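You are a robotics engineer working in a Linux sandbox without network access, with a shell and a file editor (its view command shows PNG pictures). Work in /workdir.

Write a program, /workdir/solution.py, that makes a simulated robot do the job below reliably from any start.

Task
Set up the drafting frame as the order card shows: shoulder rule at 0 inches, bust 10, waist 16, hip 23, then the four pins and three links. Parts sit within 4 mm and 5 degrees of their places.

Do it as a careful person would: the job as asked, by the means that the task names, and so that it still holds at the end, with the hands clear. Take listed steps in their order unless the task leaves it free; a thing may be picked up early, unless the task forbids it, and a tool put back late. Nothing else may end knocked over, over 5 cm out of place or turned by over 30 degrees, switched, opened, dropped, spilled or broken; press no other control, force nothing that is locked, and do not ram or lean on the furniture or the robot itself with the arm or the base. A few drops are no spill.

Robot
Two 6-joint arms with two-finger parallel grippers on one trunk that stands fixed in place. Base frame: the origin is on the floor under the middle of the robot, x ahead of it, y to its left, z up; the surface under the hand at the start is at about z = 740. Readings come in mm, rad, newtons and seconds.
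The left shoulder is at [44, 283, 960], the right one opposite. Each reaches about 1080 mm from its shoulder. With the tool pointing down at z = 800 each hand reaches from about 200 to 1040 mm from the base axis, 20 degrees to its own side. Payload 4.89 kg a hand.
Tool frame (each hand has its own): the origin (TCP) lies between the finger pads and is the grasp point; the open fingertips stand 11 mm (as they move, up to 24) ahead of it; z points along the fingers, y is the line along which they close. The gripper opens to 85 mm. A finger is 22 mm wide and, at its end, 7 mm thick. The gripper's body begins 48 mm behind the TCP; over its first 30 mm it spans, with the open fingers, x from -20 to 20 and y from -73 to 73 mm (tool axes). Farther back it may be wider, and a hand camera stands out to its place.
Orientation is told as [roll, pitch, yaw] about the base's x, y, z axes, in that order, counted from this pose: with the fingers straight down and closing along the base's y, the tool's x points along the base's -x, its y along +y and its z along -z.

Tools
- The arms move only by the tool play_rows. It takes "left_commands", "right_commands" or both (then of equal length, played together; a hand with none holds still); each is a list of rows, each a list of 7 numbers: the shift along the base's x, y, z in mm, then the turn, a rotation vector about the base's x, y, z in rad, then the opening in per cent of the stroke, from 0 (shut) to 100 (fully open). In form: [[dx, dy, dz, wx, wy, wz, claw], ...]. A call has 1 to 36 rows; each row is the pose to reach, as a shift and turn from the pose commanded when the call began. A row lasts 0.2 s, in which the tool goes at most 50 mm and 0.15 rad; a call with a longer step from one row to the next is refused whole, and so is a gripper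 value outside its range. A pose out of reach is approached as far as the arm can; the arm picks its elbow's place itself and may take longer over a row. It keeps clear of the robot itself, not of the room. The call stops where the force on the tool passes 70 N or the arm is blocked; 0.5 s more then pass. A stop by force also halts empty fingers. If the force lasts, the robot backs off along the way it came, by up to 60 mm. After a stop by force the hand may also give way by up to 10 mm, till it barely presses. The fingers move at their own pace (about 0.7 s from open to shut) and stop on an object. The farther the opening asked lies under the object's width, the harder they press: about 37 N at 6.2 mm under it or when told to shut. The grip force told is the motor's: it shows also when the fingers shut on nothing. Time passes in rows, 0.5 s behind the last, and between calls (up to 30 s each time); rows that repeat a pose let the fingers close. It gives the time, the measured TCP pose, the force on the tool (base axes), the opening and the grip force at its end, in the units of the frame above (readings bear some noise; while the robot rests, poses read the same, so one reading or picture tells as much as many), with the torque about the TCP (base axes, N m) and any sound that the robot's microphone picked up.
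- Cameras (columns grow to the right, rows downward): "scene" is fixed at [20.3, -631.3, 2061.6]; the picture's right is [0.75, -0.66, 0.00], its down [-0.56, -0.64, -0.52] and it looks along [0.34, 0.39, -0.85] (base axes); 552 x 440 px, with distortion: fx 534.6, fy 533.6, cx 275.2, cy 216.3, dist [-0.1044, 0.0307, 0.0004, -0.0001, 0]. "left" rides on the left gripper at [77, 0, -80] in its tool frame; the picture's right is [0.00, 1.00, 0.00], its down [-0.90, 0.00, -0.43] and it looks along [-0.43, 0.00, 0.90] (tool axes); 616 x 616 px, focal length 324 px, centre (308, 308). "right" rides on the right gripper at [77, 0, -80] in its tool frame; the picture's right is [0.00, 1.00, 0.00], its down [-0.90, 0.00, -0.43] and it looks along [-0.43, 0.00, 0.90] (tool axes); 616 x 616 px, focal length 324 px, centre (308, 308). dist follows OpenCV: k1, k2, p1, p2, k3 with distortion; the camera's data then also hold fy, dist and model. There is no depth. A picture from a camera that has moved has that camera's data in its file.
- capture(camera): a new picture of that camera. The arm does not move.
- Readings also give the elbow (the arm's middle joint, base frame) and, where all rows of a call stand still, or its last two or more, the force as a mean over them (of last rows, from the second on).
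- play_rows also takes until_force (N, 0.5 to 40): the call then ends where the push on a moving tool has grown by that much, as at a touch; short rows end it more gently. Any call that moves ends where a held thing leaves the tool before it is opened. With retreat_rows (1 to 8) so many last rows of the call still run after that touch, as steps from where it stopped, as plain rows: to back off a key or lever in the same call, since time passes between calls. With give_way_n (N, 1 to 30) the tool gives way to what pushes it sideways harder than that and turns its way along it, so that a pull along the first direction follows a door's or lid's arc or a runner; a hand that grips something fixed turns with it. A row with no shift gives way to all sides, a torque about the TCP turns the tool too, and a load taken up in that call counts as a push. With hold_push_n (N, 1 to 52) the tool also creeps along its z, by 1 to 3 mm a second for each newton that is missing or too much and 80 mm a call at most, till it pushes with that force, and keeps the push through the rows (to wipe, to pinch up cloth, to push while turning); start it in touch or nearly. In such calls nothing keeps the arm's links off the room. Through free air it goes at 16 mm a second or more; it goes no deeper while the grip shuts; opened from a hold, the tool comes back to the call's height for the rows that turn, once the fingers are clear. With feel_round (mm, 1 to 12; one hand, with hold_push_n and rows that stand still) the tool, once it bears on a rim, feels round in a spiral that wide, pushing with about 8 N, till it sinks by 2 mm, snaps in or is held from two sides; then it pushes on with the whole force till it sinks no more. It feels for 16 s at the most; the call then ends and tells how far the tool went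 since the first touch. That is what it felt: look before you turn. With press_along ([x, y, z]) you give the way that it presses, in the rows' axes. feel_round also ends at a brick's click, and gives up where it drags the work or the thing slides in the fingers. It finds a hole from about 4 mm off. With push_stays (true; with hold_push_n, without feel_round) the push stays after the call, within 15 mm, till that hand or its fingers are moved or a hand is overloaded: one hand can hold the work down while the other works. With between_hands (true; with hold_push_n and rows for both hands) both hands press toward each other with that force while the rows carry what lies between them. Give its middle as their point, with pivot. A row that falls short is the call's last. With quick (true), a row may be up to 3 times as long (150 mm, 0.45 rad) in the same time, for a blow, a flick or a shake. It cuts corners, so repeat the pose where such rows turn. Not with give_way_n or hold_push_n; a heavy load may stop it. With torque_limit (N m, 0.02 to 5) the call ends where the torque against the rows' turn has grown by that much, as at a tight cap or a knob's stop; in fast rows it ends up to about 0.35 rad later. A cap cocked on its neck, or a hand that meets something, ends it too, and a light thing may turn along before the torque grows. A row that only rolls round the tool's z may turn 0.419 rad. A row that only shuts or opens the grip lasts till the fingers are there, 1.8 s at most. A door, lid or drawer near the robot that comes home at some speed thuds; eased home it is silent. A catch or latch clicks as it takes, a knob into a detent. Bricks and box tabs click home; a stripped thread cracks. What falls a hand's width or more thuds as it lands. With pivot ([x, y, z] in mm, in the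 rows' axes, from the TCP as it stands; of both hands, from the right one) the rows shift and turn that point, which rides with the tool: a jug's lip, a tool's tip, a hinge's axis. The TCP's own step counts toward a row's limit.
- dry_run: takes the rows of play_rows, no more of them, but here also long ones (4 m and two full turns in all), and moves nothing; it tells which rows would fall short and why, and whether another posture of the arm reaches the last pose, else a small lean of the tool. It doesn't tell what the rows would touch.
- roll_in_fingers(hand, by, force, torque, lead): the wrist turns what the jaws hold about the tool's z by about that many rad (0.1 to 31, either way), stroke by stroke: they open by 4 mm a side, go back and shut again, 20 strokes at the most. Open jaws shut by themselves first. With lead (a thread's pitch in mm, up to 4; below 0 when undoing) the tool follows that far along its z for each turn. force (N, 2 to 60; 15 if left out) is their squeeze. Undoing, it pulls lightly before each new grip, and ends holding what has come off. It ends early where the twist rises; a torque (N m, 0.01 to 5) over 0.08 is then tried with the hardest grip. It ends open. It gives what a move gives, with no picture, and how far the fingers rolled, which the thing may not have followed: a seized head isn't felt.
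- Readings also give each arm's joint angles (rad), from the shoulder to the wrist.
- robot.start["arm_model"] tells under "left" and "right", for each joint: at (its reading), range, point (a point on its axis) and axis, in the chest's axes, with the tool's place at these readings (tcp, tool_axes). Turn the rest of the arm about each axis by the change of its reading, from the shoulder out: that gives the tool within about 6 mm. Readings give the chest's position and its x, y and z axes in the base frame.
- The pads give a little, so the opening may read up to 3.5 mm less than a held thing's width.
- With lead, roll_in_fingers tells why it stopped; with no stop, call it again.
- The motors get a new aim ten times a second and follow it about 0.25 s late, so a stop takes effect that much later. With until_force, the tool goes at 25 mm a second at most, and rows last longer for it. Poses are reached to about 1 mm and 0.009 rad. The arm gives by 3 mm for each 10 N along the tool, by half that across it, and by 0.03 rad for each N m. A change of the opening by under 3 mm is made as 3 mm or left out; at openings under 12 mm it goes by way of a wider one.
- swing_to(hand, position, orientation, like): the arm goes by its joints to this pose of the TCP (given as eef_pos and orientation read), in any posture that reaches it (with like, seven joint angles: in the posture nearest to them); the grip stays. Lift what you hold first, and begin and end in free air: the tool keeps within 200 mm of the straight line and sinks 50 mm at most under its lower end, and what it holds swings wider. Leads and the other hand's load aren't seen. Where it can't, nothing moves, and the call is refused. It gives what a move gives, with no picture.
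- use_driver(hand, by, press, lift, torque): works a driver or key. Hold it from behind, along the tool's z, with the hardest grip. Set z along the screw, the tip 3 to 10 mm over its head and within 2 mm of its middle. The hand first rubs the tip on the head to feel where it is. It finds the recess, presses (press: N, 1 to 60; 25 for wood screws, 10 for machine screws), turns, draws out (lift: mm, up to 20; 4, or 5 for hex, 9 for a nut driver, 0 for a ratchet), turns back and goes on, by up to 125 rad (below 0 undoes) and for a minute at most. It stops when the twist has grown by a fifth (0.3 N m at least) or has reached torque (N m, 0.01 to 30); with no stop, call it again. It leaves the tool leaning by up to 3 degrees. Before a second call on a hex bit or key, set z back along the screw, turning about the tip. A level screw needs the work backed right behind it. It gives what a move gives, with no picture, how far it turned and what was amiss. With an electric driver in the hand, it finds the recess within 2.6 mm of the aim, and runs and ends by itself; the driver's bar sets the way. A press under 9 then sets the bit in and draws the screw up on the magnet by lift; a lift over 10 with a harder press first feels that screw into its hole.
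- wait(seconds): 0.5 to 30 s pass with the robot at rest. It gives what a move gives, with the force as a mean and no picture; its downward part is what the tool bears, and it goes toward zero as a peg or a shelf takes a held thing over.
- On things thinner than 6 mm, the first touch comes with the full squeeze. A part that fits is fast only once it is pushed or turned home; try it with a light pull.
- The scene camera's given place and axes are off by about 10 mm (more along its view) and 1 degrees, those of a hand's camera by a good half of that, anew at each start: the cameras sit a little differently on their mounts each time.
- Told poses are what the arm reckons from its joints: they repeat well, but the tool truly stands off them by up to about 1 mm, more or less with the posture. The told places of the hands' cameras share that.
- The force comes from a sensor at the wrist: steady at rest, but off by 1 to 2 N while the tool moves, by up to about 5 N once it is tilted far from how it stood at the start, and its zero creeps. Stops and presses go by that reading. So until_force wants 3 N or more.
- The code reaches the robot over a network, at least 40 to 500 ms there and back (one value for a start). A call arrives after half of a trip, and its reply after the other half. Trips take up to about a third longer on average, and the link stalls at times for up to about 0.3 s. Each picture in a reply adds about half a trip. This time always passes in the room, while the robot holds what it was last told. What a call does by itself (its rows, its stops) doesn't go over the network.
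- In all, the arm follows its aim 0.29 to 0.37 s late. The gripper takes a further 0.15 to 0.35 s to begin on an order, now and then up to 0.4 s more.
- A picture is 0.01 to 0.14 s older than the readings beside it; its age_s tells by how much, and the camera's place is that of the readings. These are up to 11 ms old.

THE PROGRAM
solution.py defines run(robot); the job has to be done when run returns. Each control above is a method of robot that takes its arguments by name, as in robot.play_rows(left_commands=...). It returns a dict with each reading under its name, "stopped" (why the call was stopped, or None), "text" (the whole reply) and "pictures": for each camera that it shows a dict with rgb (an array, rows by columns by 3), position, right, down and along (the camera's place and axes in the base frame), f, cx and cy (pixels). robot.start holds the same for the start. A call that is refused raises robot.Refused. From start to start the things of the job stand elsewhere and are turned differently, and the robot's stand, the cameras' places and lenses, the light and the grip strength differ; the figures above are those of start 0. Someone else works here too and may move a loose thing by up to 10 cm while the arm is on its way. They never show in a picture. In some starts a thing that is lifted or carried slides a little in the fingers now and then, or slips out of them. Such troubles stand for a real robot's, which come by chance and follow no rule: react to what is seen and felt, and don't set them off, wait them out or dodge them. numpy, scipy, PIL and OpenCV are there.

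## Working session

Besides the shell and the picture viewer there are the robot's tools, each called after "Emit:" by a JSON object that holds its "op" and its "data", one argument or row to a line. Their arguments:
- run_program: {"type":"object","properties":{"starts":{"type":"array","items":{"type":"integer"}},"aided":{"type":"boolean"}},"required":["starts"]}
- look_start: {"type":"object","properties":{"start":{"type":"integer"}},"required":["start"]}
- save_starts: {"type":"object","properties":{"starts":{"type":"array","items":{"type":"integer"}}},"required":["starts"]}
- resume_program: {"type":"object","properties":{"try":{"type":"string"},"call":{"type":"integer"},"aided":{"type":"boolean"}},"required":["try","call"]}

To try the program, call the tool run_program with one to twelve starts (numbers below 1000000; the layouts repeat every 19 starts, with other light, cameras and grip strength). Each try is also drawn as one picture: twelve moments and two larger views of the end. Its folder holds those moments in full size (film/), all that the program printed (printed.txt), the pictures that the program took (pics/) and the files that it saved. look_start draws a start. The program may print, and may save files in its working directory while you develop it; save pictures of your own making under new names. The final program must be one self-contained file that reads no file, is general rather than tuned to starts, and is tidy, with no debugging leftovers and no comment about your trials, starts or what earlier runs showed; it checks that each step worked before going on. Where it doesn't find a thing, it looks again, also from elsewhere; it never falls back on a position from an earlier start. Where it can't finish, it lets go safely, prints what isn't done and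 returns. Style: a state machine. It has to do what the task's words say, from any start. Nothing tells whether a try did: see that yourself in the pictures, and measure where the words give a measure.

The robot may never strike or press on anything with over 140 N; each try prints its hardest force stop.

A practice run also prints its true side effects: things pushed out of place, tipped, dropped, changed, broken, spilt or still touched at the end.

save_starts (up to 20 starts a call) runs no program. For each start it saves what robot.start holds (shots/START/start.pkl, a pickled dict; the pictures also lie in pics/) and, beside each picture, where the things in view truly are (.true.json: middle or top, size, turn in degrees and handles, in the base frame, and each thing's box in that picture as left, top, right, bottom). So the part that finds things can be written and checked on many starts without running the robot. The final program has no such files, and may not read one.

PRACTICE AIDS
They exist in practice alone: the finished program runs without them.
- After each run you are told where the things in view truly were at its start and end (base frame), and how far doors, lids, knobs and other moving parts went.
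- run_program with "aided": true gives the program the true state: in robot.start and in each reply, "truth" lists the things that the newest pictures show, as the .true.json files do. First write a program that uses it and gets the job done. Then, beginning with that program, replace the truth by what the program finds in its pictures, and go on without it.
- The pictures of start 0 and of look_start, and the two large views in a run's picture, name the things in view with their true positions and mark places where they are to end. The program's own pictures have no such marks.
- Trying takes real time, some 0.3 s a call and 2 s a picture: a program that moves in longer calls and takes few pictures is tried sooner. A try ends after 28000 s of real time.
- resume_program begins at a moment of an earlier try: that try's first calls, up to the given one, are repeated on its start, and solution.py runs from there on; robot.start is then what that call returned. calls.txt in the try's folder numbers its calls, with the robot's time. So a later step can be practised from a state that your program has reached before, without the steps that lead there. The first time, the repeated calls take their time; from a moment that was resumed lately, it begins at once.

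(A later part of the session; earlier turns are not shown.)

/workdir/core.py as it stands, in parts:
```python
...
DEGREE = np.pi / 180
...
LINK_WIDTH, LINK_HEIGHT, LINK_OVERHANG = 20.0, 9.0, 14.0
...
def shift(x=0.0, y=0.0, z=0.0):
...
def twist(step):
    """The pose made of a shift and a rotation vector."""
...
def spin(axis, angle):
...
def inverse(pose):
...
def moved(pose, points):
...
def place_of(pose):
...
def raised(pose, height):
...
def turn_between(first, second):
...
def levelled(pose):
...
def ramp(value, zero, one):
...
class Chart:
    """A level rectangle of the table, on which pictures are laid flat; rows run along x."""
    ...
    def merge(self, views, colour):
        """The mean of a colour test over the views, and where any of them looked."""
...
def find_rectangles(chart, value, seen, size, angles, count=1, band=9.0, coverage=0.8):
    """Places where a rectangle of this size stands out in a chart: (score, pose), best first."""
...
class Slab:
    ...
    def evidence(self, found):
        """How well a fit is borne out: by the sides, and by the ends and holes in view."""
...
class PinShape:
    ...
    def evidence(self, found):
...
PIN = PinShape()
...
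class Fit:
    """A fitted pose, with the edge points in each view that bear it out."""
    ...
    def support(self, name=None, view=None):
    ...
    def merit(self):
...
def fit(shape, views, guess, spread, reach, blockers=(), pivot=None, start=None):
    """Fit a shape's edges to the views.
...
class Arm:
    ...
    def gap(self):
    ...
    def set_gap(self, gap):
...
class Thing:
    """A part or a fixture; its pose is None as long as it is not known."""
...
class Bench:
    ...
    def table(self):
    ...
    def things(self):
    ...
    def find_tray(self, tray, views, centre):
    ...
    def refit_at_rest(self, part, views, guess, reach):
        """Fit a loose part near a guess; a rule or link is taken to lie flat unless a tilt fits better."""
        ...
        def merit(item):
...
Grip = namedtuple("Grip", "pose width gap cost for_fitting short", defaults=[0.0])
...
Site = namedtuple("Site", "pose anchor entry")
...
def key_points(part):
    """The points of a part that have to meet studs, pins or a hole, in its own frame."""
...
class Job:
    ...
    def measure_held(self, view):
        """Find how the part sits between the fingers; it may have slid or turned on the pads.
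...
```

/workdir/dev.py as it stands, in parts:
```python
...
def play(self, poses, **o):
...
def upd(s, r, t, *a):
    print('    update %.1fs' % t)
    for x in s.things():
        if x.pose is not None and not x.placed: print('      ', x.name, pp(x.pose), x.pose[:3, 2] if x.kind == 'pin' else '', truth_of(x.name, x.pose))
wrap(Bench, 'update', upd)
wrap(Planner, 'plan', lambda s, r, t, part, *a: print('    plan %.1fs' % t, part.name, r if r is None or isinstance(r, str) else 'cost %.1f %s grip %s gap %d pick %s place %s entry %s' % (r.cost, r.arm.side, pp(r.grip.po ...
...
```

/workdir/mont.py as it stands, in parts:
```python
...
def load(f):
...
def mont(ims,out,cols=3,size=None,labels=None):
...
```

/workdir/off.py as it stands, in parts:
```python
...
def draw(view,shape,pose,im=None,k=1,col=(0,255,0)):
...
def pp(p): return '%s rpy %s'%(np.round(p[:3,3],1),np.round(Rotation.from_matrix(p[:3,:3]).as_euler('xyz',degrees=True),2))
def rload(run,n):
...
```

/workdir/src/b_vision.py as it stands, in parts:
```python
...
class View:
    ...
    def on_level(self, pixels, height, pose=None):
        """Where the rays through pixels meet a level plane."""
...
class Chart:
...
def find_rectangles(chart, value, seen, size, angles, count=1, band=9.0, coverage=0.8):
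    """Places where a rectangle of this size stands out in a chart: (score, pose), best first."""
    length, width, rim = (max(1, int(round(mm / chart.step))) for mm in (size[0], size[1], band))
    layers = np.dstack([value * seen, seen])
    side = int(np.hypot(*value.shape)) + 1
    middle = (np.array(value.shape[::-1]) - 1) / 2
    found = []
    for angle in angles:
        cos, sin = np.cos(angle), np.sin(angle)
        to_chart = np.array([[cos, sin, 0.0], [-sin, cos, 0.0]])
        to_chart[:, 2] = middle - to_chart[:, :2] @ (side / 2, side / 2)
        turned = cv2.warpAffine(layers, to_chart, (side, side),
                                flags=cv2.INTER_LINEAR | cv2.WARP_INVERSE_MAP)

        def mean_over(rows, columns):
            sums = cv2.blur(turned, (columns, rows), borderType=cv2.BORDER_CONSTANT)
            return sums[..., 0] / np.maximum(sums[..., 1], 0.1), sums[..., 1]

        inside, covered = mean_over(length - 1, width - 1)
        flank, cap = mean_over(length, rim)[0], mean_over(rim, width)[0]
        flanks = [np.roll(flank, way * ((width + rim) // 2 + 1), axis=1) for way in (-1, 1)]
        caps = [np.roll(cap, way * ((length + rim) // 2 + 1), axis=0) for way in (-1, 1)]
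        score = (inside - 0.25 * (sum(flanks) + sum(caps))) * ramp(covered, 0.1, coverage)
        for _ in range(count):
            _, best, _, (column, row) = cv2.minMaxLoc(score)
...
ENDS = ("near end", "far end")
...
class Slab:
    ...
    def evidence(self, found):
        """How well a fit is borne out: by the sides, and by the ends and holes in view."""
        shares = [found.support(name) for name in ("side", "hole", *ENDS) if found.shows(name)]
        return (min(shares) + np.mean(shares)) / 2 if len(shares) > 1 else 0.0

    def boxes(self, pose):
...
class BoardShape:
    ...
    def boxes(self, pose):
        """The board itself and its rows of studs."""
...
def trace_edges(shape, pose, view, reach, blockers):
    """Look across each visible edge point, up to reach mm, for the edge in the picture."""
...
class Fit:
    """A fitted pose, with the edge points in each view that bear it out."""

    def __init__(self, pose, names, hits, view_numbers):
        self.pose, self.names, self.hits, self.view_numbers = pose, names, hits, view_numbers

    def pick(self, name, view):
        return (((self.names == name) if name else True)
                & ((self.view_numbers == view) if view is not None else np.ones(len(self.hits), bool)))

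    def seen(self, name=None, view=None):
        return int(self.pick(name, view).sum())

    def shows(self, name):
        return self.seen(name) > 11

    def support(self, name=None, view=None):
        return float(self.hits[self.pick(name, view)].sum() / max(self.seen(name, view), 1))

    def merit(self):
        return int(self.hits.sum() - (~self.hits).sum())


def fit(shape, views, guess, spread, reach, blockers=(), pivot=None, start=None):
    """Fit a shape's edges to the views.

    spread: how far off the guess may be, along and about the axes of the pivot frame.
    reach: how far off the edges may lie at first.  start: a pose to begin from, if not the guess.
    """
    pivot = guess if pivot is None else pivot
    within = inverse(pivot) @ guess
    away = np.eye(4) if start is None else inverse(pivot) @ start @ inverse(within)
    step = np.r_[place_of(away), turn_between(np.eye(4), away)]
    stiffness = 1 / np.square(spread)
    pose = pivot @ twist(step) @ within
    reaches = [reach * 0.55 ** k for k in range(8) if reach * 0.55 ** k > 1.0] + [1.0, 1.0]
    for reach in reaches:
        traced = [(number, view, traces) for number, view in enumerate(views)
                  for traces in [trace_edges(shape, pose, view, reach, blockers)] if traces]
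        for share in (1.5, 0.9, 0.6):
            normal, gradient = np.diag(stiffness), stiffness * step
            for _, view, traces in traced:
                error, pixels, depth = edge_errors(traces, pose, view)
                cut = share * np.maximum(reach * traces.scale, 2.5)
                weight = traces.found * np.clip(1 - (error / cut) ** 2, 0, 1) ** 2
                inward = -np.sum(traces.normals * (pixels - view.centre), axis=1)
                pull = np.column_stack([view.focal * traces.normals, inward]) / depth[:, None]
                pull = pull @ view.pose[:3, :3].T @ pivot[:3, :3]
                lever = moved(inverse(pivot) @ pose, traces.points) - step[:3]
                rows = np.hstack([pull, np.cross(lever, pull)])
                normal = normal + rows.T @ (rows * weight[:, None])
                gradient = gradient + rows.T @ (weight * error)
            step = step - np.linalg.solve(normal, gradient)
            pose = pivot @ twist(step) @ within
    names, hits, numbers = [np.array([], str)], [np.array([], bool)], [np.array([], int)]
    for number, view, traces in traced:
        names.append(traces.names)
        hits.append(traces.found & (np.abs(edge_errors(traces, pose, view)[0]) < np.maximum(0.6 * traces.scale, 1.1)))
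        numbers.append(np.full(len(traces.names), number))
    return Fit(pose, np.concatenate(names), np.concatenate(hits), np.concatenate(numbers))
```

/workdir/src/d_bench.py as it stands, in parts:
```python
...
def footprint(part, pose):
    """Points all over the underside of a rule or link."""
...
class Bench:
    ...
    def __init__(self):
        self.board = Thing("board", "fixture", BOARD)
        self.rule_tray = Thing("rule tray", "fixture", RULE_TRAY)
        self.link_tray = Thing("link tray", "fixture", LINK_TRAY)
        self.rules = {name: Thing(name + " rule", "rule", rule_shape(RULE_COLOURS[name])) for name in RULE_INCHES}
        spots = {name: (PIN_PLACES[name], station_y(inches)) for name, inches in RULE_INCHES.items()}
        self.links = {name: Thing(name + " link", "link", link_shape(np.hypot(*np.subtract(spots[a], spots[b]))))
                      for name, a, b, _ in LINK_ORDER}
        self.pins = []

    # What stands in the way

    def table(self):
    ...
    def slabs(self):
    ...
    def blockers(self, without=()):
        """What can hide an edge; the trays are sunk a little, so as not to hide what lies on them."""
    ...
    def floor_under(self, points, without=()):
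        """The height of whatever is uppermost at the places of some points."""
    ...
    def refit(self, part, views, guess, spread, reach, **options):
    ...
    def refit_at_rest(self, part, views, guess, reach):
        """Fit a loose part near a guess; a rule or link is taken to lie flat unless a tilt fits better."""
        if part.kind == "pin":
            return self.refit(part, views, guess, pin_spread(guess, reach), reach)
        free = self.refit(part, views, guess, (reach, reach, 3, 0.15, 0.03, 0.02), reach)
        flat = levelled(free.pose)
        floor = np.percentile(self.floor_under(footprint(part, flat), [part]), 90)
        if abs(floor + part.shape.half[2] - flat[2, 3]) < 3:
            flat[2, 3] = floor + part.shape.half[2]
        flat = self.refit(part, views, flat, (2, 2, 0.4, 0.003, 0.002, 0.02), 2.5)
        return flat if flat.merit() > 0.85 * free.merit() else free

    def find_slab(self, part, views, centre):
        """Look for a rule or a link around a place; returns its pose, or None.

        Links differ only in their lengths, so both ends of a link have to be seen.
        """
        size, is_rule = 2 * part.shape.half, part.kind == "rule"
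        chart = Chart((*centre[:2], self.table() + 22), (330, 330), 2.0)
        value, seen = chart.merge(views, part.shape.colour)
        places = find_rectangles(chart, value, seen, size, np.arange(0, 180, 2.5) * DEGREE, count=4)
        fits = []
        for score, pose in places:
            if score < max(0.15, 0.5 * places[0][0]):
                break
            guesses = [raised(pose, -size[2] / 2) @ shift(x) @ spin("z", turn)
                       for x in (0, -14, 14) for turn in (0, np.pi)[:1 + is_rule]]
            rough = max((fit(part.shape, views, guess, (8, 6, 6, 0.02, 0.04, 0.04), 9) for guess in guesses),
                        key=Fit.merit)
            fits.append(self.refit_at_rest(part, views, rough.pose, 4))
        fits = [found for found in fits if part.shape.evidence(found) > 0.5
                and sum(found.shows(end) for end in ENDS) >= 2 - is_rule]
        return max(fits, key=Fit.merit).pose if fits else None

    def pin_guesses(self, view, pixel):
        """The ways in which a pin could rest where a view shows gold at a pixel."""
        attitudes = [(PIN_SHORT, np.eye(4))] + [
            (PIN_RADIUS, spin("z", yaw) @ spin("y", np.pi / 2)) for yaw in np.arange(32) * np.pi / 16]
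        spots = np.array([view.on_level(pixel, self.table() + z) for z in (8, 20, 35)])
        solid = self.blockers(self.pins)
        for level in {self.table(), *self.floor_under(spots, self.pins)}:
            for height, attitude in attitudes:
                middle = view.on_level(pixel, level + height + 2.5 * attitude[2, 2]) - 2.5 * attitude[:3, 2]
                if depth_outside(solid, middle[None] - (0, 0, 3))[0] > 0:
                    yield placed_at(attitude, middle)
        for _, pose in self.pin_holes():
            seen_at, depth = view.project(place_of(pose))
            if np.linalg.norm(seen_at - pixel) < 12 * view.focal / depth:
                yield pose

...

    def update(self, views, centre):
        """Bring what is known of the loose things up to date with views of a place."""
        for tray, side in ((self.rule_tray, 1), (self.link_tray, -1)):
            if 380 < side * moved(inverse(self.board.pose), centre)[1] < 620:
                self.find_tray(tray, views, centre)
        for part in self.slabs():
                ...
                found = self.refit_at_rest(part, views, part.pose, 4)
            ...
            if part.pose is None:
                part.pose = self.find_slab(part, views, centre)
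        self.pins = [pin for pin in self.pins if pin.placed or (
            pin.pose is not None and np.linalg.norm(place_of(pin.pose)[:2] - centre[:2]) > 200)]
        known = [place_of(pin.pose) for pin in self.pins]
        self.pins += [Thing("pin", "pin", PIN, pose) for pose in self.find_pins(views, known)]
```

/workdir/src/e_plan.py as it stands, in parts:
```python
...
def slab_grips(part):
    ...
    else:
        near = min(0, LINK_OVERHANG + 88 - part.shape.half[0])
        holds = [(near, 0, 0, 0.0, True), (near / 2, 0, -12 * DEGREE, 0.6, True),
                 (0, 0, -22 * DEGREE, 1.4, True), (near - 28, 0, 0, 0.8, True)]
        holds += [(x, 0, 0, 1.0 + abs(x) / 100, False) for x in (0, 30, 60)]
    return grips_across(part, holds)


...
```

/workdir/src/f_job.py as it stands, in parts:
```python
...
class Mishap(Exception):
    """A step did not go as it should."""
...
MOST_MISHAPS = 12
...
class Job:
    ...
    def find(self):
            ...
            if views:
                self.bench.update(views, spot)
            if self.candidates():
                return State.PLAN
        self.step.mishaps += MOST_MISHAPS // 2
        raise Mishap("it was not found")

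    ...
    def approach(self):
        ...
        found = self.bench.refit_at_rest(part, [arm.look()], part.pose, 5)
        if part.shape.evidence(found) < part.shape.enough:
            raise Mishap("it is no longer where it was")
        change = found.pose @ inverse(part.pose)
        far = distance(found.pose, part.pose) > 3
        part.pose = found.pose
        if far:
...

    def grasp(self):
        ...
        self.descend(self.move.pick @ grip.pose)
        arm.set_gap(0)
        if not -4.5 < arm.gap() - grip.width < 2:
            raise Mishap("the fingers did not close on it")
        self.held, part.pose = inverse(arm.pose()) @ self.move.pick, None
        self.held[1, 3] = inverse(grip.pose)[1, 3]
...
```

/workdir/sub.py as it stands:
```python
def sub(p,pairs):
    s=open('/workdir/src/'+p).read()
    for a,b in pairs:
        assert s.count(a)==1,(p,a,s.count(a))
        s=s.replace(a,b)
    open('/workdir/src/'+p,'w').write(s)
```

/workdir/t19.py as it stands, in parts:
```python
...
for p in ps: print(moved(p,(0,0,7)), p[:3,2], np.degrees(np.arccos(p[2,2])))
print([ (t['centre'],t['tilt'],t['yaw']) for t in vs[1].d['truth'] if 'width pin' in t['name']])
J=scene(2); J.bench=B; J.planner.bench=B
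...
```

View /workdir/tmp/m1.png

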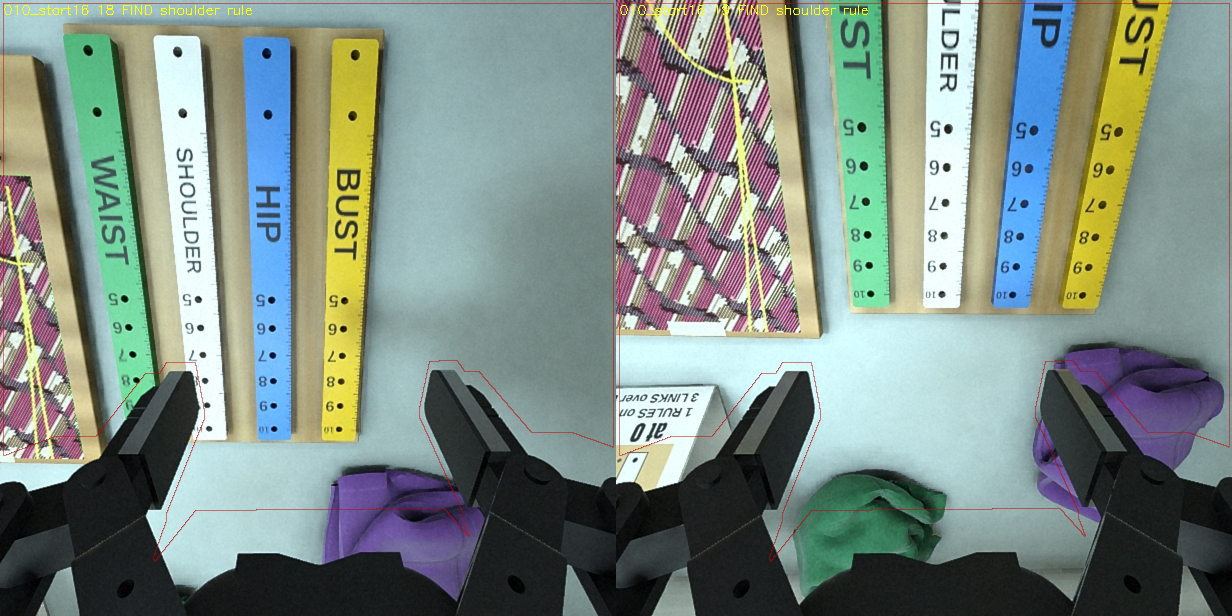

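View /workdir/tmp/m.png

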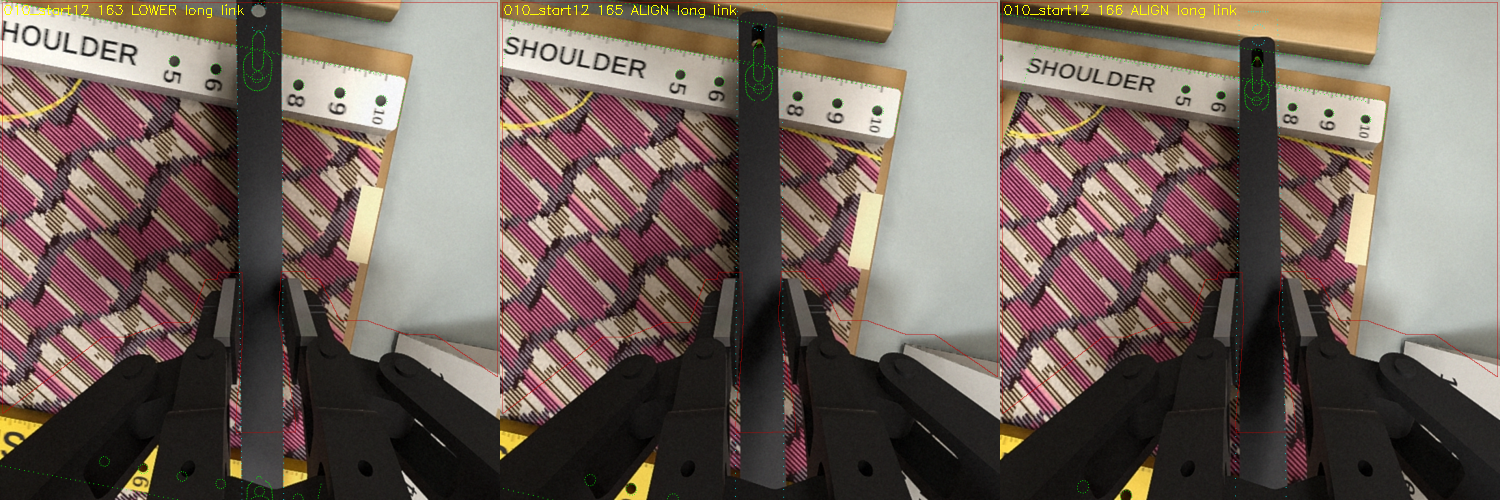

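```bash
cd /workdir && cp -r src tmp/src_010 && cat > t20.py <<'E'
from off import *
import sys
def fs(F): return ' '.join('%s:%d/%.2f' % (n, F.seen(n), F.support(n)) for n in np.unique(F.names))
vs=[rload(sys.argv[1],int(n)) for n in sys.argv[2:4]]; B=vs[0].B
centre=moved(B.board.pose,(0,480,0))
B.find_tray(B.rule_tray,vs,centre)
part=B.rules['shoulder']; size=2*part.shape.half
chart = Chart((*centre[:2], B.table() + 22), (330, 330), 2.0)
value, seen = chart.merge(vs, part.shape.colour)
places = find_rectangles(chart, value, seen, size, np.arange(0, 180, 2.5) * DEGREE, count=4)
for score,pose in places:
    guesses = [raised(pose, -size[2] / 2) @ shift(x) @ spin("z", turn) for x in (0, -14, 14) for turn in (0, np.pi)]
    rs=[fit(part.shape, vs, guess, (8, 6, 6, 0.02, 0.04, 0.04), 9) for guess in guesses]
    print('%.2f'%score,pp(pose))
    for r in rs: print('     ',pp(r.pose),r.merit(),fs(r))
    F=B.refit_at_rest(part,vs,max(rs,key=Fit.merit).pose,4); print('  ->',pp(F.pose),fs(F),part.shape.evidence(F))
cv2.imwrite('tmp/m.png',cv2.resize((255*value).astype(np.uint8),None,fx=2,fy=2))
E
python3 t20.py 010_start16 18 19 | head -20; cp tmp/m.png tmp/m1.png; python3 t12.py 010_start16 20 21 | grep -B1 -A4 "85[0-9]\.[0-9] *3[23]" | head -30
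```

```text
0.50 [687.2 494.2 762.7] rpy [0. 0. 0.]
      [687.8 493.4 756.5] rpy [ 1.02 -0.14 -0.72] 12 far end:24/0.17 hole:170/0.09 side:178/0.97
      [689.2 493.4 756.6] rpy [ -0.92   0.08 179.25] 141 hole:112/0.44 near end:24/0.25 side:179/0.97
      [679.3 493.5 756.5] rpy [ 0.65  0.06 -0.75] 172 far end:25/0.00 hole:154/0.62 side:173/0.96
      [676.5 493.6 756.5] rpy [ -0.71   0.03 179.25] 107 hole:109/0.39 near end:25/0.00 side:171/0.96
      [704.7 493.2 756.4] rpy [ 0.56  0.01 -0.73] 233 far end:23/0.09 hole:182/0.70 side:190/0.97
      [701.8 493.2 756.5] rpy [ -0.87   0.12 179.26] 120 hole:123/0.37 near end:24/0.00 side:187/0.97
  -> [704.7 493.2 756.6] rpy [ 0.03  0.03 -0.76] far end:23/0.09 hole:182/0.70 side:189/0.96 0.33476520795361375
0.43 [1091.2  440.2  762.7] rpy [ 0.  0. 90.]
      [1093.   443.   759.5] rpy [ 0.11  3.38 92.75] -110 far end:14/1.00 hole:84/0.04 side:88/0.24
      [1093.3  441.4  759.9] rpy [  0.19  -2.22 -86.7 ] -104 hole:74/0.04 near end:14/1.00 side:88/0.22
      [1092.8  432.1  761.2] rpy [ 0.    2.39 92.94] -114 far end:14/1.00 hole:84/0.00 side:84/0.24
      [1092.8  432.1  761.2] rpy [ -0.    -2.39 -87.06] -100 hole:70/0.00 near end:14/1.00 side:84/0.24
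      [1094.3  447.8  759.9] rpy [ 0.11  1.81 90.9 ] -134 far end:11/0.45 hole:84/0.05 side:89/0.18
      [1094.1  453.1  760.6] rpy [  0.04  -0.59 -89.6 ] -143 hole:84/0.08 near end:6/0.00 side:91/0.13
  -> [1092.6  433.4  761.4] rpy [ -4.47  -3.52 -86.59] hole:70/0.00 near end:14/1.00 side:85/0.22 0.203921568627451
0.38 [1003.2  384.5  762.7] rpy [  0.    0.  167.5]
      [998.9 384.9 757.7] rpy [  0.31  -0.54 166.38] -157 hole:132/0.17 near end:14/0.36 side:95/0.15
      [1001.9  383.2  758.9] rpy [ -0.31  -0.63 -13.74] -140 far end:14/0.21 hole:126/0.22 side:92/0.16
      [1017.   385.1  750.7] rpy [ -0.01   0.82 170.93] -184 hole:126/0.06 near end:14/0.00 side:114/0.24
    [856.  335.8 762.8] rpy [179.49  90.    -8.92] 0.55 0.38 collar:35/0.06 inner:18/0.44 shaft:45/0.67 tip:18/0.33
    [854.2 327.6 748.7] rpy [179.26  90.   -10.47] 0.54 0.41 collar:38/0.16 inner:18/0.50 shaft:42/0.55 tip:18/0.44
    [854.8 337.3 762.8] rpy [  0.34  89.99 179.25] 0.53 0.38 collar:36/0.11 inner:17/0.47 shaft:47/0.53 tip:19/0.42
    [854.  329.7 748.7] rpy [-178.37   90.     -1.17] 0.54 0.45 collar:45/0.27 inner:17/0.47 shaft:44/0.66 tip:17/0.41
[823.49 582.12 760.73] 1.5811074630307191 2.0740525556407516
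[923.5  334.41 760.73] 1.3047408319924436 2.1958383912624693
[935.48 319.55 760.73] 1.2757840878144975 2.2456778046547656
```

View /workdir/tmp/m1.png

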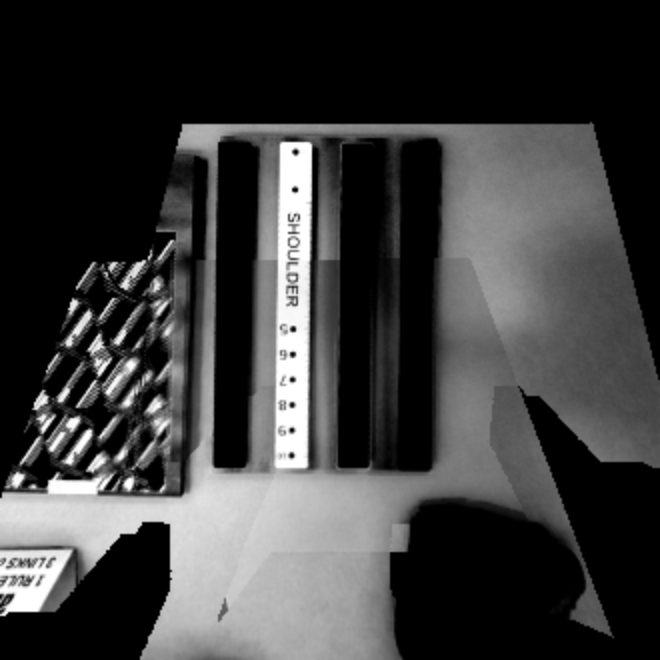

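```bash
cd /workdir && cat > tmp/e1.py <<'E'
from sub import sub
sub('b_vision.py',[
('''    layers = np.dstack([value * seen, seen])
''','''    layers = np.dstack([value * seen, seen]).astype(np.float32)
'''),
('''        def mean_over(rows, columns):
            sums = cv2.blur(turned, (columns, rows), borderType=cv2.BORDER_CONSTANT)
            return sums[..., 0] / np.maximum(sums[..., 1], 0.1), sums[..., 1]

        inside, covered = mean_over(length - 1, width - 1)
        flank, cap = mean_over(length, rim)[0], mean_over(rim, width)[0]
        flanks = [np.roll(flank, way * ((width + rim) // 2 + 1), axis=1) for way in (-1, 1)]
        caps = [np.roll(cap, way * ((length + rim) // 2 + 1), axis=0) for way in (-1, 1)]
        score = (inside - 0.25 * (sum(flanks) + sum(caps))) * ramp(covered, 0.1, coverage)
''','''        inside, flank, cap = (cv2.blur(turned, box, borderType=cv2.BORDER_CONSTANT)
                              for box in ((width - 1, length - 1), (rim, length), (width, rim)))
        flanks = sum(np.roll(flank, way * ((width + rim) // 2 + 1), axis=1) for way in (-1, 1))
        caps = sum(np.roll(cap, way * ((length + rim) // 2 + 1), axis=0) for way in (-1, 1))
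        means = [sums[..., 0] / np.maximum(sums[..., 1], 0.1) for sums in (inside, flanks, caps)]
        score = (means[0] - (means[1] + means[2]) / 2) * ramp(inside[..., 1], 0.1, coverage)
'''),
('''                                flags=cv2.INTER_LINEAR | cv2.WARP_INVERSE_MAP)

''','''                                flags=cv2.INTER_LINEAR | cv2.WARP_INVERSE_MAP)
'''),
('''        shares = [found.support(name) for name in ("side", "hole", *ENDS) if found.shows(name)]
''','''        shares = [found.support(*names) for names in (["side"], ["hole"], ENDS) if found.seen(*names) > 5]
'''),
('''    """A fitted pose, with the edge points in each view that bear it out."""

    def __init__(self, pose, names, hits, view_numbers):
        self.pose, self.names, self.hits, self.view_numbers = pose, names, hits, view_numbers

    def pick(self, name, view):
        return (((self.names == name) if name else True)
                & ((self.view_numbers == view) if view is not None else np.ones(len(self.hits), bool)))

    def seen(self, name=None, view=None):
        return int(self.pick(name, view).sum())

    def shows(self, name):
        return self.seen(name) > 11

    def support(self, name=None, view=None):
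        return float(self.hits[self.pick(name, view)].sum() / max(self.seen(name, view), 1))
''','''    """A fitted pose, with the name of each edge point in view and whether the pictures bear it out."""

    def __init__(self, pose, names, hits):
        self.pose, self.names, self.hits = pose, names, hits

    def hits_on(self, names):
        return self.hits[np.isin(self.names, names)] if names else self.hits

    def seen(self, *names):
        return len(self.hits_on(names))

    def support(self, *names):
        return self.hits_on(names).sum() / max(self.seen(*names), 1)
'''),
('''        traced = [(number, view, traces) for number, view in enumerate(views)
                  for traces in [trace_edges(shape, pose, view, reach, blockers)] if traces]
''','''        traced = [(view, traces) for view in views
                  for traces in [trace_edges(shape, pose, view, reach, blockers)] if traces]
'''),
("            for _, view, traces in traced:\n","            for view, traces in traced:\n"),
('''    names, hits, numbers = [np.array([], str)], [np.array([], bool)], [np.array([], int)]
    for number, view, traces in traced:
''','''    names, hits = [np.array([], str)], [np.array([], bool)]
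    for view, traces in traced:
'''),
('''        numbers.append(np.full(len(traces.names), number))
    return Fit(pose, np.concatenate(names), np.concatenate(hits), np.concatenate(numbers))
''','''    return Fit(pose, np.concatenate(names), np.concatenate(hits))
'''),
('''def fit(shape, views, guess, spread, reach, blockers=(), pivot=None, start=None):
    """Fit a shape's edges to the views.

    spread: how far off the guess may be, along and about the axes of the pivot frame.
    reach: how far off the edges may lie at first.  start: a pose to begin from, if not the guess.
    """
    pivot = guess if pivot is None else pivot
    within = inverse(pivot) @ guess
    away = np.eye(4) if start is None else inverse(pivot) @ start @ inverse(within)
    step = np.r_[place_of(away), turn_between(np.eye(4), away)]
    stiffness = 1 / np.square(spread)
    pose = pivot @ twist(step) @ within
''','''def fit(shape, views, guess, spread, reach, blockers=(), pivot=None):
    """Fit a shape's edges to the views.

    spread: how far off the guess may be, along and about the axes of the pivot frame.
    reach: how far off the edges may lie at first.
    """
    pivot = guess if pivot is None else pivot
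    within = inverse(pivot) @ guess
    pose, step, stiffness = guess, np.zeros(6), 1 / np.square(spread)
'''),
])
sub('d_bench.py',[
('''        self.pins = []

    # What stands''','''        self.pins = []
        self.empty_places = []

    # What stands'''),
('''        flat = levelled(free.pose)
        floor = np.percentile(self.floor_under(footprint(part, flat), [part]), 90)
        if abs(floor + part.shape.half[2] - flat[2, 3]) < 3:
            flat[2, 3] = floor + part.shape.half[2]
        flat = self.refit(part, views, flat, (2, 2, 0.4, 0.003, 0.002, 0.02), 2.5)
        return flat if flat.merit() > 0.85 * free.merit() else free
''','''        flats = []
        for pose, far in ((levelled(free.pose), 2.5), (levelled(guess), reach)):
            floor = np.percentile(self.floor_under(footprint(part, pose), [part]), 90)
            if abs(floor + part.shape.half[2] - pose[2, 3]) < 3:
                pose[2, 3] = floor + part.shape.half[2]
            flats.append(self.refit(part, views, pose, (far, far, 0.4, 0.003, 0.002, 0.02), far))
        flat = max(flats, key=part.shape.evidence)
        return flat if part.shape.evidence(flat) > part.shape.evidence(free) - 0.08 else free
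'''),
('''        fits = [found for found in fits if part.shape.evidence(found) > 0.5
                and sum(found.shows(end) for end in ENDS) >= 2 - is_rule]
''','''        fits = [found for found in fits if part.shape.evidence(found) > part.shape.enough
                and sum(found.seen(end) > 11 and found.support(end) > 0.4 for end in ENDS) >= 2 - is_rule]
'''),
('''        solid = self.blockers(self.pins)
''','''        solid = self.blockers(self.pins) + self.board.boxes()[:1]
'''),
('''    def update(self, views, centre):
        """Bring what is known of the loose things up to date with views of a place."""
''','''    def update_slabs(self, views, centre):
        """Bring what is known of the trays, rules and links up to date with views of a place."""
'''),
('''                part.pose = self.find_slab(part, views, centre)
        self.pins''','''                part.pose = self.find_slab(part, views, centre)

    def update_pins(self, views, centre):
        """Find the loose pins around a place anew, but not where the hand has twice come for nothing."""
        self.pins'''),
('''        known = [place_of(pin.pose) for pin in self.pins]
''','''        known = [place_of(pin.pose) for pin in self.pins]
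        known += [place for place, other in itertools.combinations(self.empty_places, 2)
                  if np.linalg.norm(place - other) < 12]
'''),
])
sub('e_plan.py',[
('''        near = min(0, LINK_OVERHANG + 88 - part.shape.half[0])
        holds = [(near, 0, 0, 0.0, True), (near / 2, 0, -12 * DEGREE, 0.6, True),
                 (0, 0, -22 * DEGREE, 1.4, True), (near - 28, 0, 0, 0.8, True)]
''','''        holds = [(min(0, from_end - part.shape.half[0]), 0, lean * DEGREE, cost, True)
                 for from_end, lean, cost in ((95, 0, 0.0), (105, -12, 0.6), (119, -22, 1.4), (70, 0, 0.8))]
'''),
])
sub('f_job.py',[
('''                self.bench.update(views, spot)
''','''                self.bench.update_slabs(views, spot)
                if self.step.kind == "pin":
                    self.bench.update_pins(views, spot)
'''),
('''        self.step.mishaps += MOST_MISHAPS // 2
''','''        self.step.mishaps += MOST_MISHAPS // 3
        self.bench.empty_places = []
'''),
('''        if part.shape.evidence(found) < part.shape.enough:
            raise Mishap("it is no longer where it was")
''','''        if part.shape.evidence(found) < part.shape.enough:
            self.bench.empty_places.append(place_of(part.pose))
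            raise Mishap("it is no longer where it was")
'''),
('''        arm.set_gap(0)
''','''        arm.set_gap(0)
        if arm.gap() < 1.5:
            self.bench.empty_places.append(place_of(part.pose))
'''),
])
E
python3 -c "exec(open('tmp/e1.py').read())" && sed -i "s/wrap(Bench, 'update', upd)/wrap(Bench, 'update_slabs', upd); wrap(Bench, 'update_pins', upd)/; s/if x.pose is not None and not x.placed: print/if x.pose is not None and not x.placed and x.kind != 'fixture': print/" dev.py && python3 build.py && cat > t21.py <<'E'
# slab finding benchmark over saved FIND pairs
from off import *
import sys,re
def terr(v,part,pose):
    T=[t for t in v.d['truth'] or [] if part.name in t['name']]
    return None if not T else np.linalg.norm(place_of(pose)-T[0]['centre'])
for run in sorted(sum((glob.glob('runs/'+a+'*') for a in sys.argv[1:]),[])):
    txt=open(run+'/printed.txt').read(); out=[]; seen=set()
    for m in re.finditer(r'FIND ([a-z ]+) t=\d+\n(?:.*play.*\n)*   \[view (\d+) \w+\]\n   \[view (\d+) \w+\]\n    update',txt):
        vs=[rload(run,int(n)) for n in m.groups()[1:]]; B=vs[0].B
        if vs[0].d['truth'] is None: continue
        a,b=[v.on_level(v.centre+(0,-87),B.table()+15) for v in vs]; centre=(a+b)/2
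        key=(m.group(1),tuple(np.round(centre[:2]/40)))
        if key in seen: continue
        seen.add(key)
        for p in B.slabs():
            if not p.placed: p.pose=None
        t=time.time(); B.update_slabs(vs,centre); s=''
        for p in B.slabs():
            if p.placed: continue
            T=[t for v in vs for t in v.d['truth'] if p.name in t['name']]
            near=T and np.linalg.norm(np.array(T[0]['centre'][:2])-centre[:2])<150
            if p.pose is not None:
                e=np.linalg.norm(place_of(p.pose)-T[0]['centre']) if T else 99
                s+=p.name[:2]+('%.0f'%e if e<3.5 else '!!%.0f'%e)+','
            elif near: s+=p.name[:2]+'MISS,'
        out.append('%s[%s]'%(m.group(2),s))
    print(run[5:],' '.join(out),flush=True)
E
(python3 t21.py 009 > tmp/a.out 2>&1 &); python3 t21.py 010 007; sleep 5; cat tmp/a.out
```

```text
007_start1 18[sh1,bu0,wa1,hi1,] 37[hi1,] 44[lo1,me1,sh1,] 67[me1,sh1,]
007_start2 18[sh1,bu1,wa1,hi1,] 42[lo1,me1,sh1,] 46[] 71[me1,]
007_start3 18[sh1,bu1,wa2,hi1,] 47[lo1,me1,sh1,] 62[lo2,sh2,] 76[lo2,sh2,]
007_start9 18[sh2,bu1,wa2,hi2,] 44[hi1,] 53[lo2,me2,sh1,]
010_start11 18[sh1,bu0,wa1,hi1,] 52[lo1,me1,sh1,] 96[lo1,]
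010_start12 18[sh1,bu1,wa1,hi1,] 40[hi1,] 48[lo2,me2,sh2,] 94[lo1,me2,sh2,] 118[lo2,] 177[me1,sh1,] 188[sh1,] 192[sh!!4,]
010_start13 18[sh2,bu1,wa2,hi2,] 22[sh2,wa1,hi1,] 52[lo2,me1,sh1,] 92[lo1,me2,sh2,] 126[lo1,]
010_start14 18[sh1,bu1,wa1,hi1,] 44[lo1,me1,sh1,]
010_start15 18[sh1,bu1,wa0,hi0,] 40[lo1,me1,sh1,]
010_start16 18[sh1,bu1,wa1,hi1,] 44[]
010_start17 18[sh1,bu0,wa1,hi1,] 49[lo2,me2,sh1,] 96[lo1,] 152[sh1,]
010_start18 18[sh0,bu1,wa0,hi0,] 47[lo1,me1,sh1,]
009_start10 18[sh0,bu1,wa0,hi1,] 37[hi1,] 45[lo1,me0,sh1,] 57[lo1,me0,sh1,]
009_start2 18[sh0,bu1,wa0,hi0,] 41[lo1,me1,sh1,] 45[] 82[loMISS,sh2,]
009_start3 18[sh1,bu1,wa1,hi1,] 47[lo1,me1,sh1,] 62[sh1,] 80[lo1,meMISS,sh1,] 115[me!!4,] 130[sh1,]
009_start4 18[sh1,bu0,wa1,hi1,] 49[lo2,me2,sh2,]
009_start5 18[sh1,bu2,wa1,hi1,] 47[lo1,me1,sh0,] 78[]
009_start6 18[sh2,bu2,wa2,hi2,] 48[lo3,me3,sh3,]
009_start7 18[sh1,bu1,wa1,hi1,] 32[wa0,] 46[lo1,me1,sh1,] 89[] 100[sh2,]
009_start8 18[sh1,bu1,wa1,hi1,] 49[lo1,me1,sh1,]
```

```bash
cd /workdir && cat > t22.py <<'E'
# held benchmark: t22.py kind runs...
from off import *
import sys,re,types
kind=sys.argv[1]
class A:
    def pose(s): return s.tool
    def gap(s): return s.g
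def job(v,held):
    J=Job.__new__(Job); J.bench=v.B; J.arm=A(); J.arm.tool=v.d['tool']; J.arm.g=v.gap
    J.part=Thing('pin','pin',PIN) if kind=='pin' else next(t for t in v.B.things() if t.name==v.d['part'])
    J.held=held; w={'pin':16,'link':20,'rule':32}[kind]
    J.move=types.SimpleNamespace(grip=Grip(None,w,w+16,0,abs((v.d['tool']@held)[2,2])>.8 and abs(held[2,2])>.8),site=Site(None,None,10))
    return J
def terr(v,J):
    p=v.d['tool']@J.held; c=moved(p,(0,0,7 if kind=='pin' else -.5 if kind=='link' else 0))
    T=[t for t in v.d['truth'] or [] if ('width pin' if kind=='pin' else J.part.name) in t['name']]
    return min(((c-t['centre']) for t in T),key=np.linalg.norm)@levelled(v.d['tool'])[:3,:3] if T else None
def measure(v,held):
    J=job(v,held)
    try: ok=J.measure_held(v) is not False
    except Mishap as e: ok=None if 'between' in str(e) else False
    return J,ok
rng=np.random.default_rng(0); tot=np.zeros(4); t0=time.time()
for run in sorted(sum((glob.glob('runs/'+a+'*') for a in sys.argv[2:]),[])):
    out=[]; last=None
    for f in sorted(glob.glob(run+'/v*.pkl')):
        d=pickle.load(open(f,'rb')); n=int(f[-7:-4])
        if d['held'] is None or kind not in (d['part'] or ''): continue
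        v=rload(run,n)
        held=d['held'] if d['state']=='GRASP' or last is None else last
        J,ok=measure(v,held); last=J.held
        if ok is None: continue
        e=terr(v,J); tot[0]+=1
        if not ok or (e is not None and np.abs(e).max()>3): out.append('%d%s:%s%s'%(n,d['state'][0],'' if ok else 'X',None if e is None else np.round(e).astype(int))); tot[1]+=1; continue
        if d['state']!='ALIGN': continue
        s=rng.choice([-1,1])*rng.uniform(2,12 if kind!='pin' else 5); a=rng.choice([0,1])*rng.uniform(-.12,.12)
        K,ok=measure(v,shift(z=20)@shift(s)@spin('y',a)@shift(z=-20)@J.held)
        k=key_points(J.part); de=np.linalg.norm(moved(K.held,k)-moved(J.held,k),axis=1); tot[2]+=1
        if not ok or de.max()>2.5: out.append('%d~(%.0f,%.0f)%s%s'%(n,s,np.degrees(a),'' if ok else 'X',np.round(de).astype(int))); tot[3]+=1
    print(run[5:],' '.join(out).replace('[ ','[').replace('  ',' '),flush=True)
print(tot,time.time()-t0)
E
(python3 t22.py rule 009 010 > tmp/a.out 2>&1 &); python3 t22.py link 009 010; sleep 20; cat tmp/a.out
```

```text
009_start10 
009_start2 119~(6,-5)[6 7]
009_start3 
009_start4 
009_start5 85~(8,0)[2 3]
009_start6 
009_start7 
009_start8 
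010_start11 
010_start12 132G:X[1 0 1] 150G:X[1 0 0] 161~(4,-5)[2 4] 162~(-9,-5)[3 21] 164~(11,0)[3 17] 165~(4,0)[2 12] 171~(-2,4)[1 3] 196~(-6,-0)[4 5]
010_start13 86~(7,6)[5 5] 90~(7,-5)[3 7] 104~(7,7)[4 4] 105~(12,0)[8 10] 117~(11,-6)[0 3] 123~(10,-0)[10 10] 130~(10,4)[10 10]
010_start14 
010_start15 91~(-8,4)[8 9]
010_start16 89~(-4,-0)[1 3] 95~(9,-0)[0 4]
010_start17 110G:X[0 -1 -1] 121G:[-2 0 6] 122A:[-1 -1 6] 126G:X[0 0 -1] 136G:X[-1 0 -1]
010_start18 
[285.   7. 126.  18.] 37.55729031562805
009_start10 
009_start2 
009_start3 
009_start4 
009_start5 
009_start6 
009_start7 
009_start8 
010_start11 
010_start12 
010_start13 
010_start14 
010_start15 
010_start16 
010_start17 
010_start18 
[266.   0. 115.   0.] 37.780847787857056
```

```bash
cd /workdir && cat > t23.py <<'E'
import sys
args=sys.argv[1:]; sys.argv=['x','link']
from t22 import *
def fs(F): return ' '.join('%s:%d/%.2f' % (n, F.seen(n), F.support(n)) for n in np.unique(F.names))
ims=[]
_fit=C.fit; log=[]
def f(*a,**k):
    F=_fit(*a,**k); log.append(F); return F
C.fit=f
for a in args:
    run,n,s,t=a.split(':'); v=rload(run,int(n)); J,ok=measure(v,v.d['held']); print(a,'ref',fs(log[0]),'%.2f'%J.part.shape.evidence(log[0]),len(log)); log.clear()
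    K,ok=measure(v,shift(z=20)@shift(float(s))@spin('y',np.radians(float(t)))@shift(z=-20)@J.held)
    ev=J.part.shape.evidence
    for F in [log[0]]+sorted(log[1:],key=ev,reverse=True)[:3]: print('    ',pp(inverse(v.d['tool']@J.held)@F.pose),fs(F),'%.2f'%ev(F))
    log.clear()
    im=draw(v,J.part.shape,v.d['tool']@J.held,k=3); im=draw(v,J.part.shape,v.d['tool']@K.held,im,k=3,col=(0,0,255)); ims.append(im[:700,774:1074])
mont(ims,'tmp/m.png',5)
E
python3 t23.py 009_start2:119:6:-5 009_start5:85:8:0 010_start12:196:-6:0 010_start15:91:-8:4 010_start16:95:9:0
```

```text
[0. 0. 0. 0.] 6.67572021484375e-06
009_start2:119:6:-5 ref far end:7/1.00 near end:23/0.78 side:82/0.68 0.72 1
     [-5.5  0.1  0.3] rpy [ 0.03 -2.6   0.18] far end:7/1.00 near end:23/0.30 side:79/0.68 0.52
     [-0.2  0.  -0.6] rpy [ 0.21 -0.5  -0.01] far end:7/1.00 near end:23/0.74 side:81/0.67 0.70
     [ 0.2  0.1 -0. ] rpy [ 0.08 -1.38  0.13] far end:6/0.33 near end:23/0.65 side:77/0.71 0.62
     [-11.7   0.3   1.5] rpy [-0.06 -4.9   0.51] far end:7/0.57 near end:23/0.52 side:78/0.67 0.57
009_start5:85:8:0 ref near end:7/1.00 side:110/0.76 0.82 1
     [-3.8  0.   1.3] rpy [ 0.03 -0.37  0.02] near end:6/0.83 side:106/0.73 0.75
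010_start12:196:-6:0 ref far end:14/1.00 near end:23/0.78 side:85/0.68 0.73 1
     [ 4.1 -0.  -0.7] rpy [-0.06  0.93  0.01] far end:14/0.50 near end:23/0.22 side:85/0.69 0.42
     [-0.   0.  -0.1] rpy [ 0.06 -0.08 -0.01] far end:14/1.00 near end:23/0.78 side:85/0.68 0.73
     [0.1 0.2 3.6] rpy [-0.17 -2.65  0.18] far end:7/0.43 near end:23/0.74 side:79/0.63 0.64
     [-4.3 -0.   0.9] rpy [-0.34 -1.2  -0.  ] far end:14/1.00 near end:23/0.26 side:84/0.60 0.55
010_start15:91:-8:4 ref far end:23/0.96 near end:23/0.70 side:89/0.75 0.77 1
     [ 8.  -0.1 -0.6] rpy [ 0.03  2.3  -0.04] far end:23/0.74 near end:23/0.26 side:90/0.78 0.57
     [0.1 0.  0.3] rpy [0.15 0.21 0.04] far end:23/0.96 near end:23/0.74 side:90/0.79 0.80
     [0.1 0.  0.3] rpy [0.13 0.25 0.03] far end:23/0.96 near end:23/0.74 side:90/0.76 0.78
     [0.  0.  0.1] rpy [ 0.07  0.1  -0.  ] far end:23/0.96 near end:23/0.70 side:89/0.75 0.77
010_start16:95:9:0 ref near end:23/0.83 side:81/0.64 0.69 1
     [-8.2 -0.1  0.2] rpy [-0.02 -0.3  -0.1 ] near end:23/0.30 side:87/0.63 0.39
     [-0. -0. -1.] rpy [-0.01  0.46 -0.01] near end:23/0.78 side:83/0.67 0.70
     [-0.  -0.  -0.7] rpy [ 0.04  0.24 -0.01] near end:23/0.83 side:81/0.65 0.70
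     [-0.  -0.  -0.9] rpy [-0.    0.37 -0.02] near end:23/0.78 side:83/0.65 0.68
```

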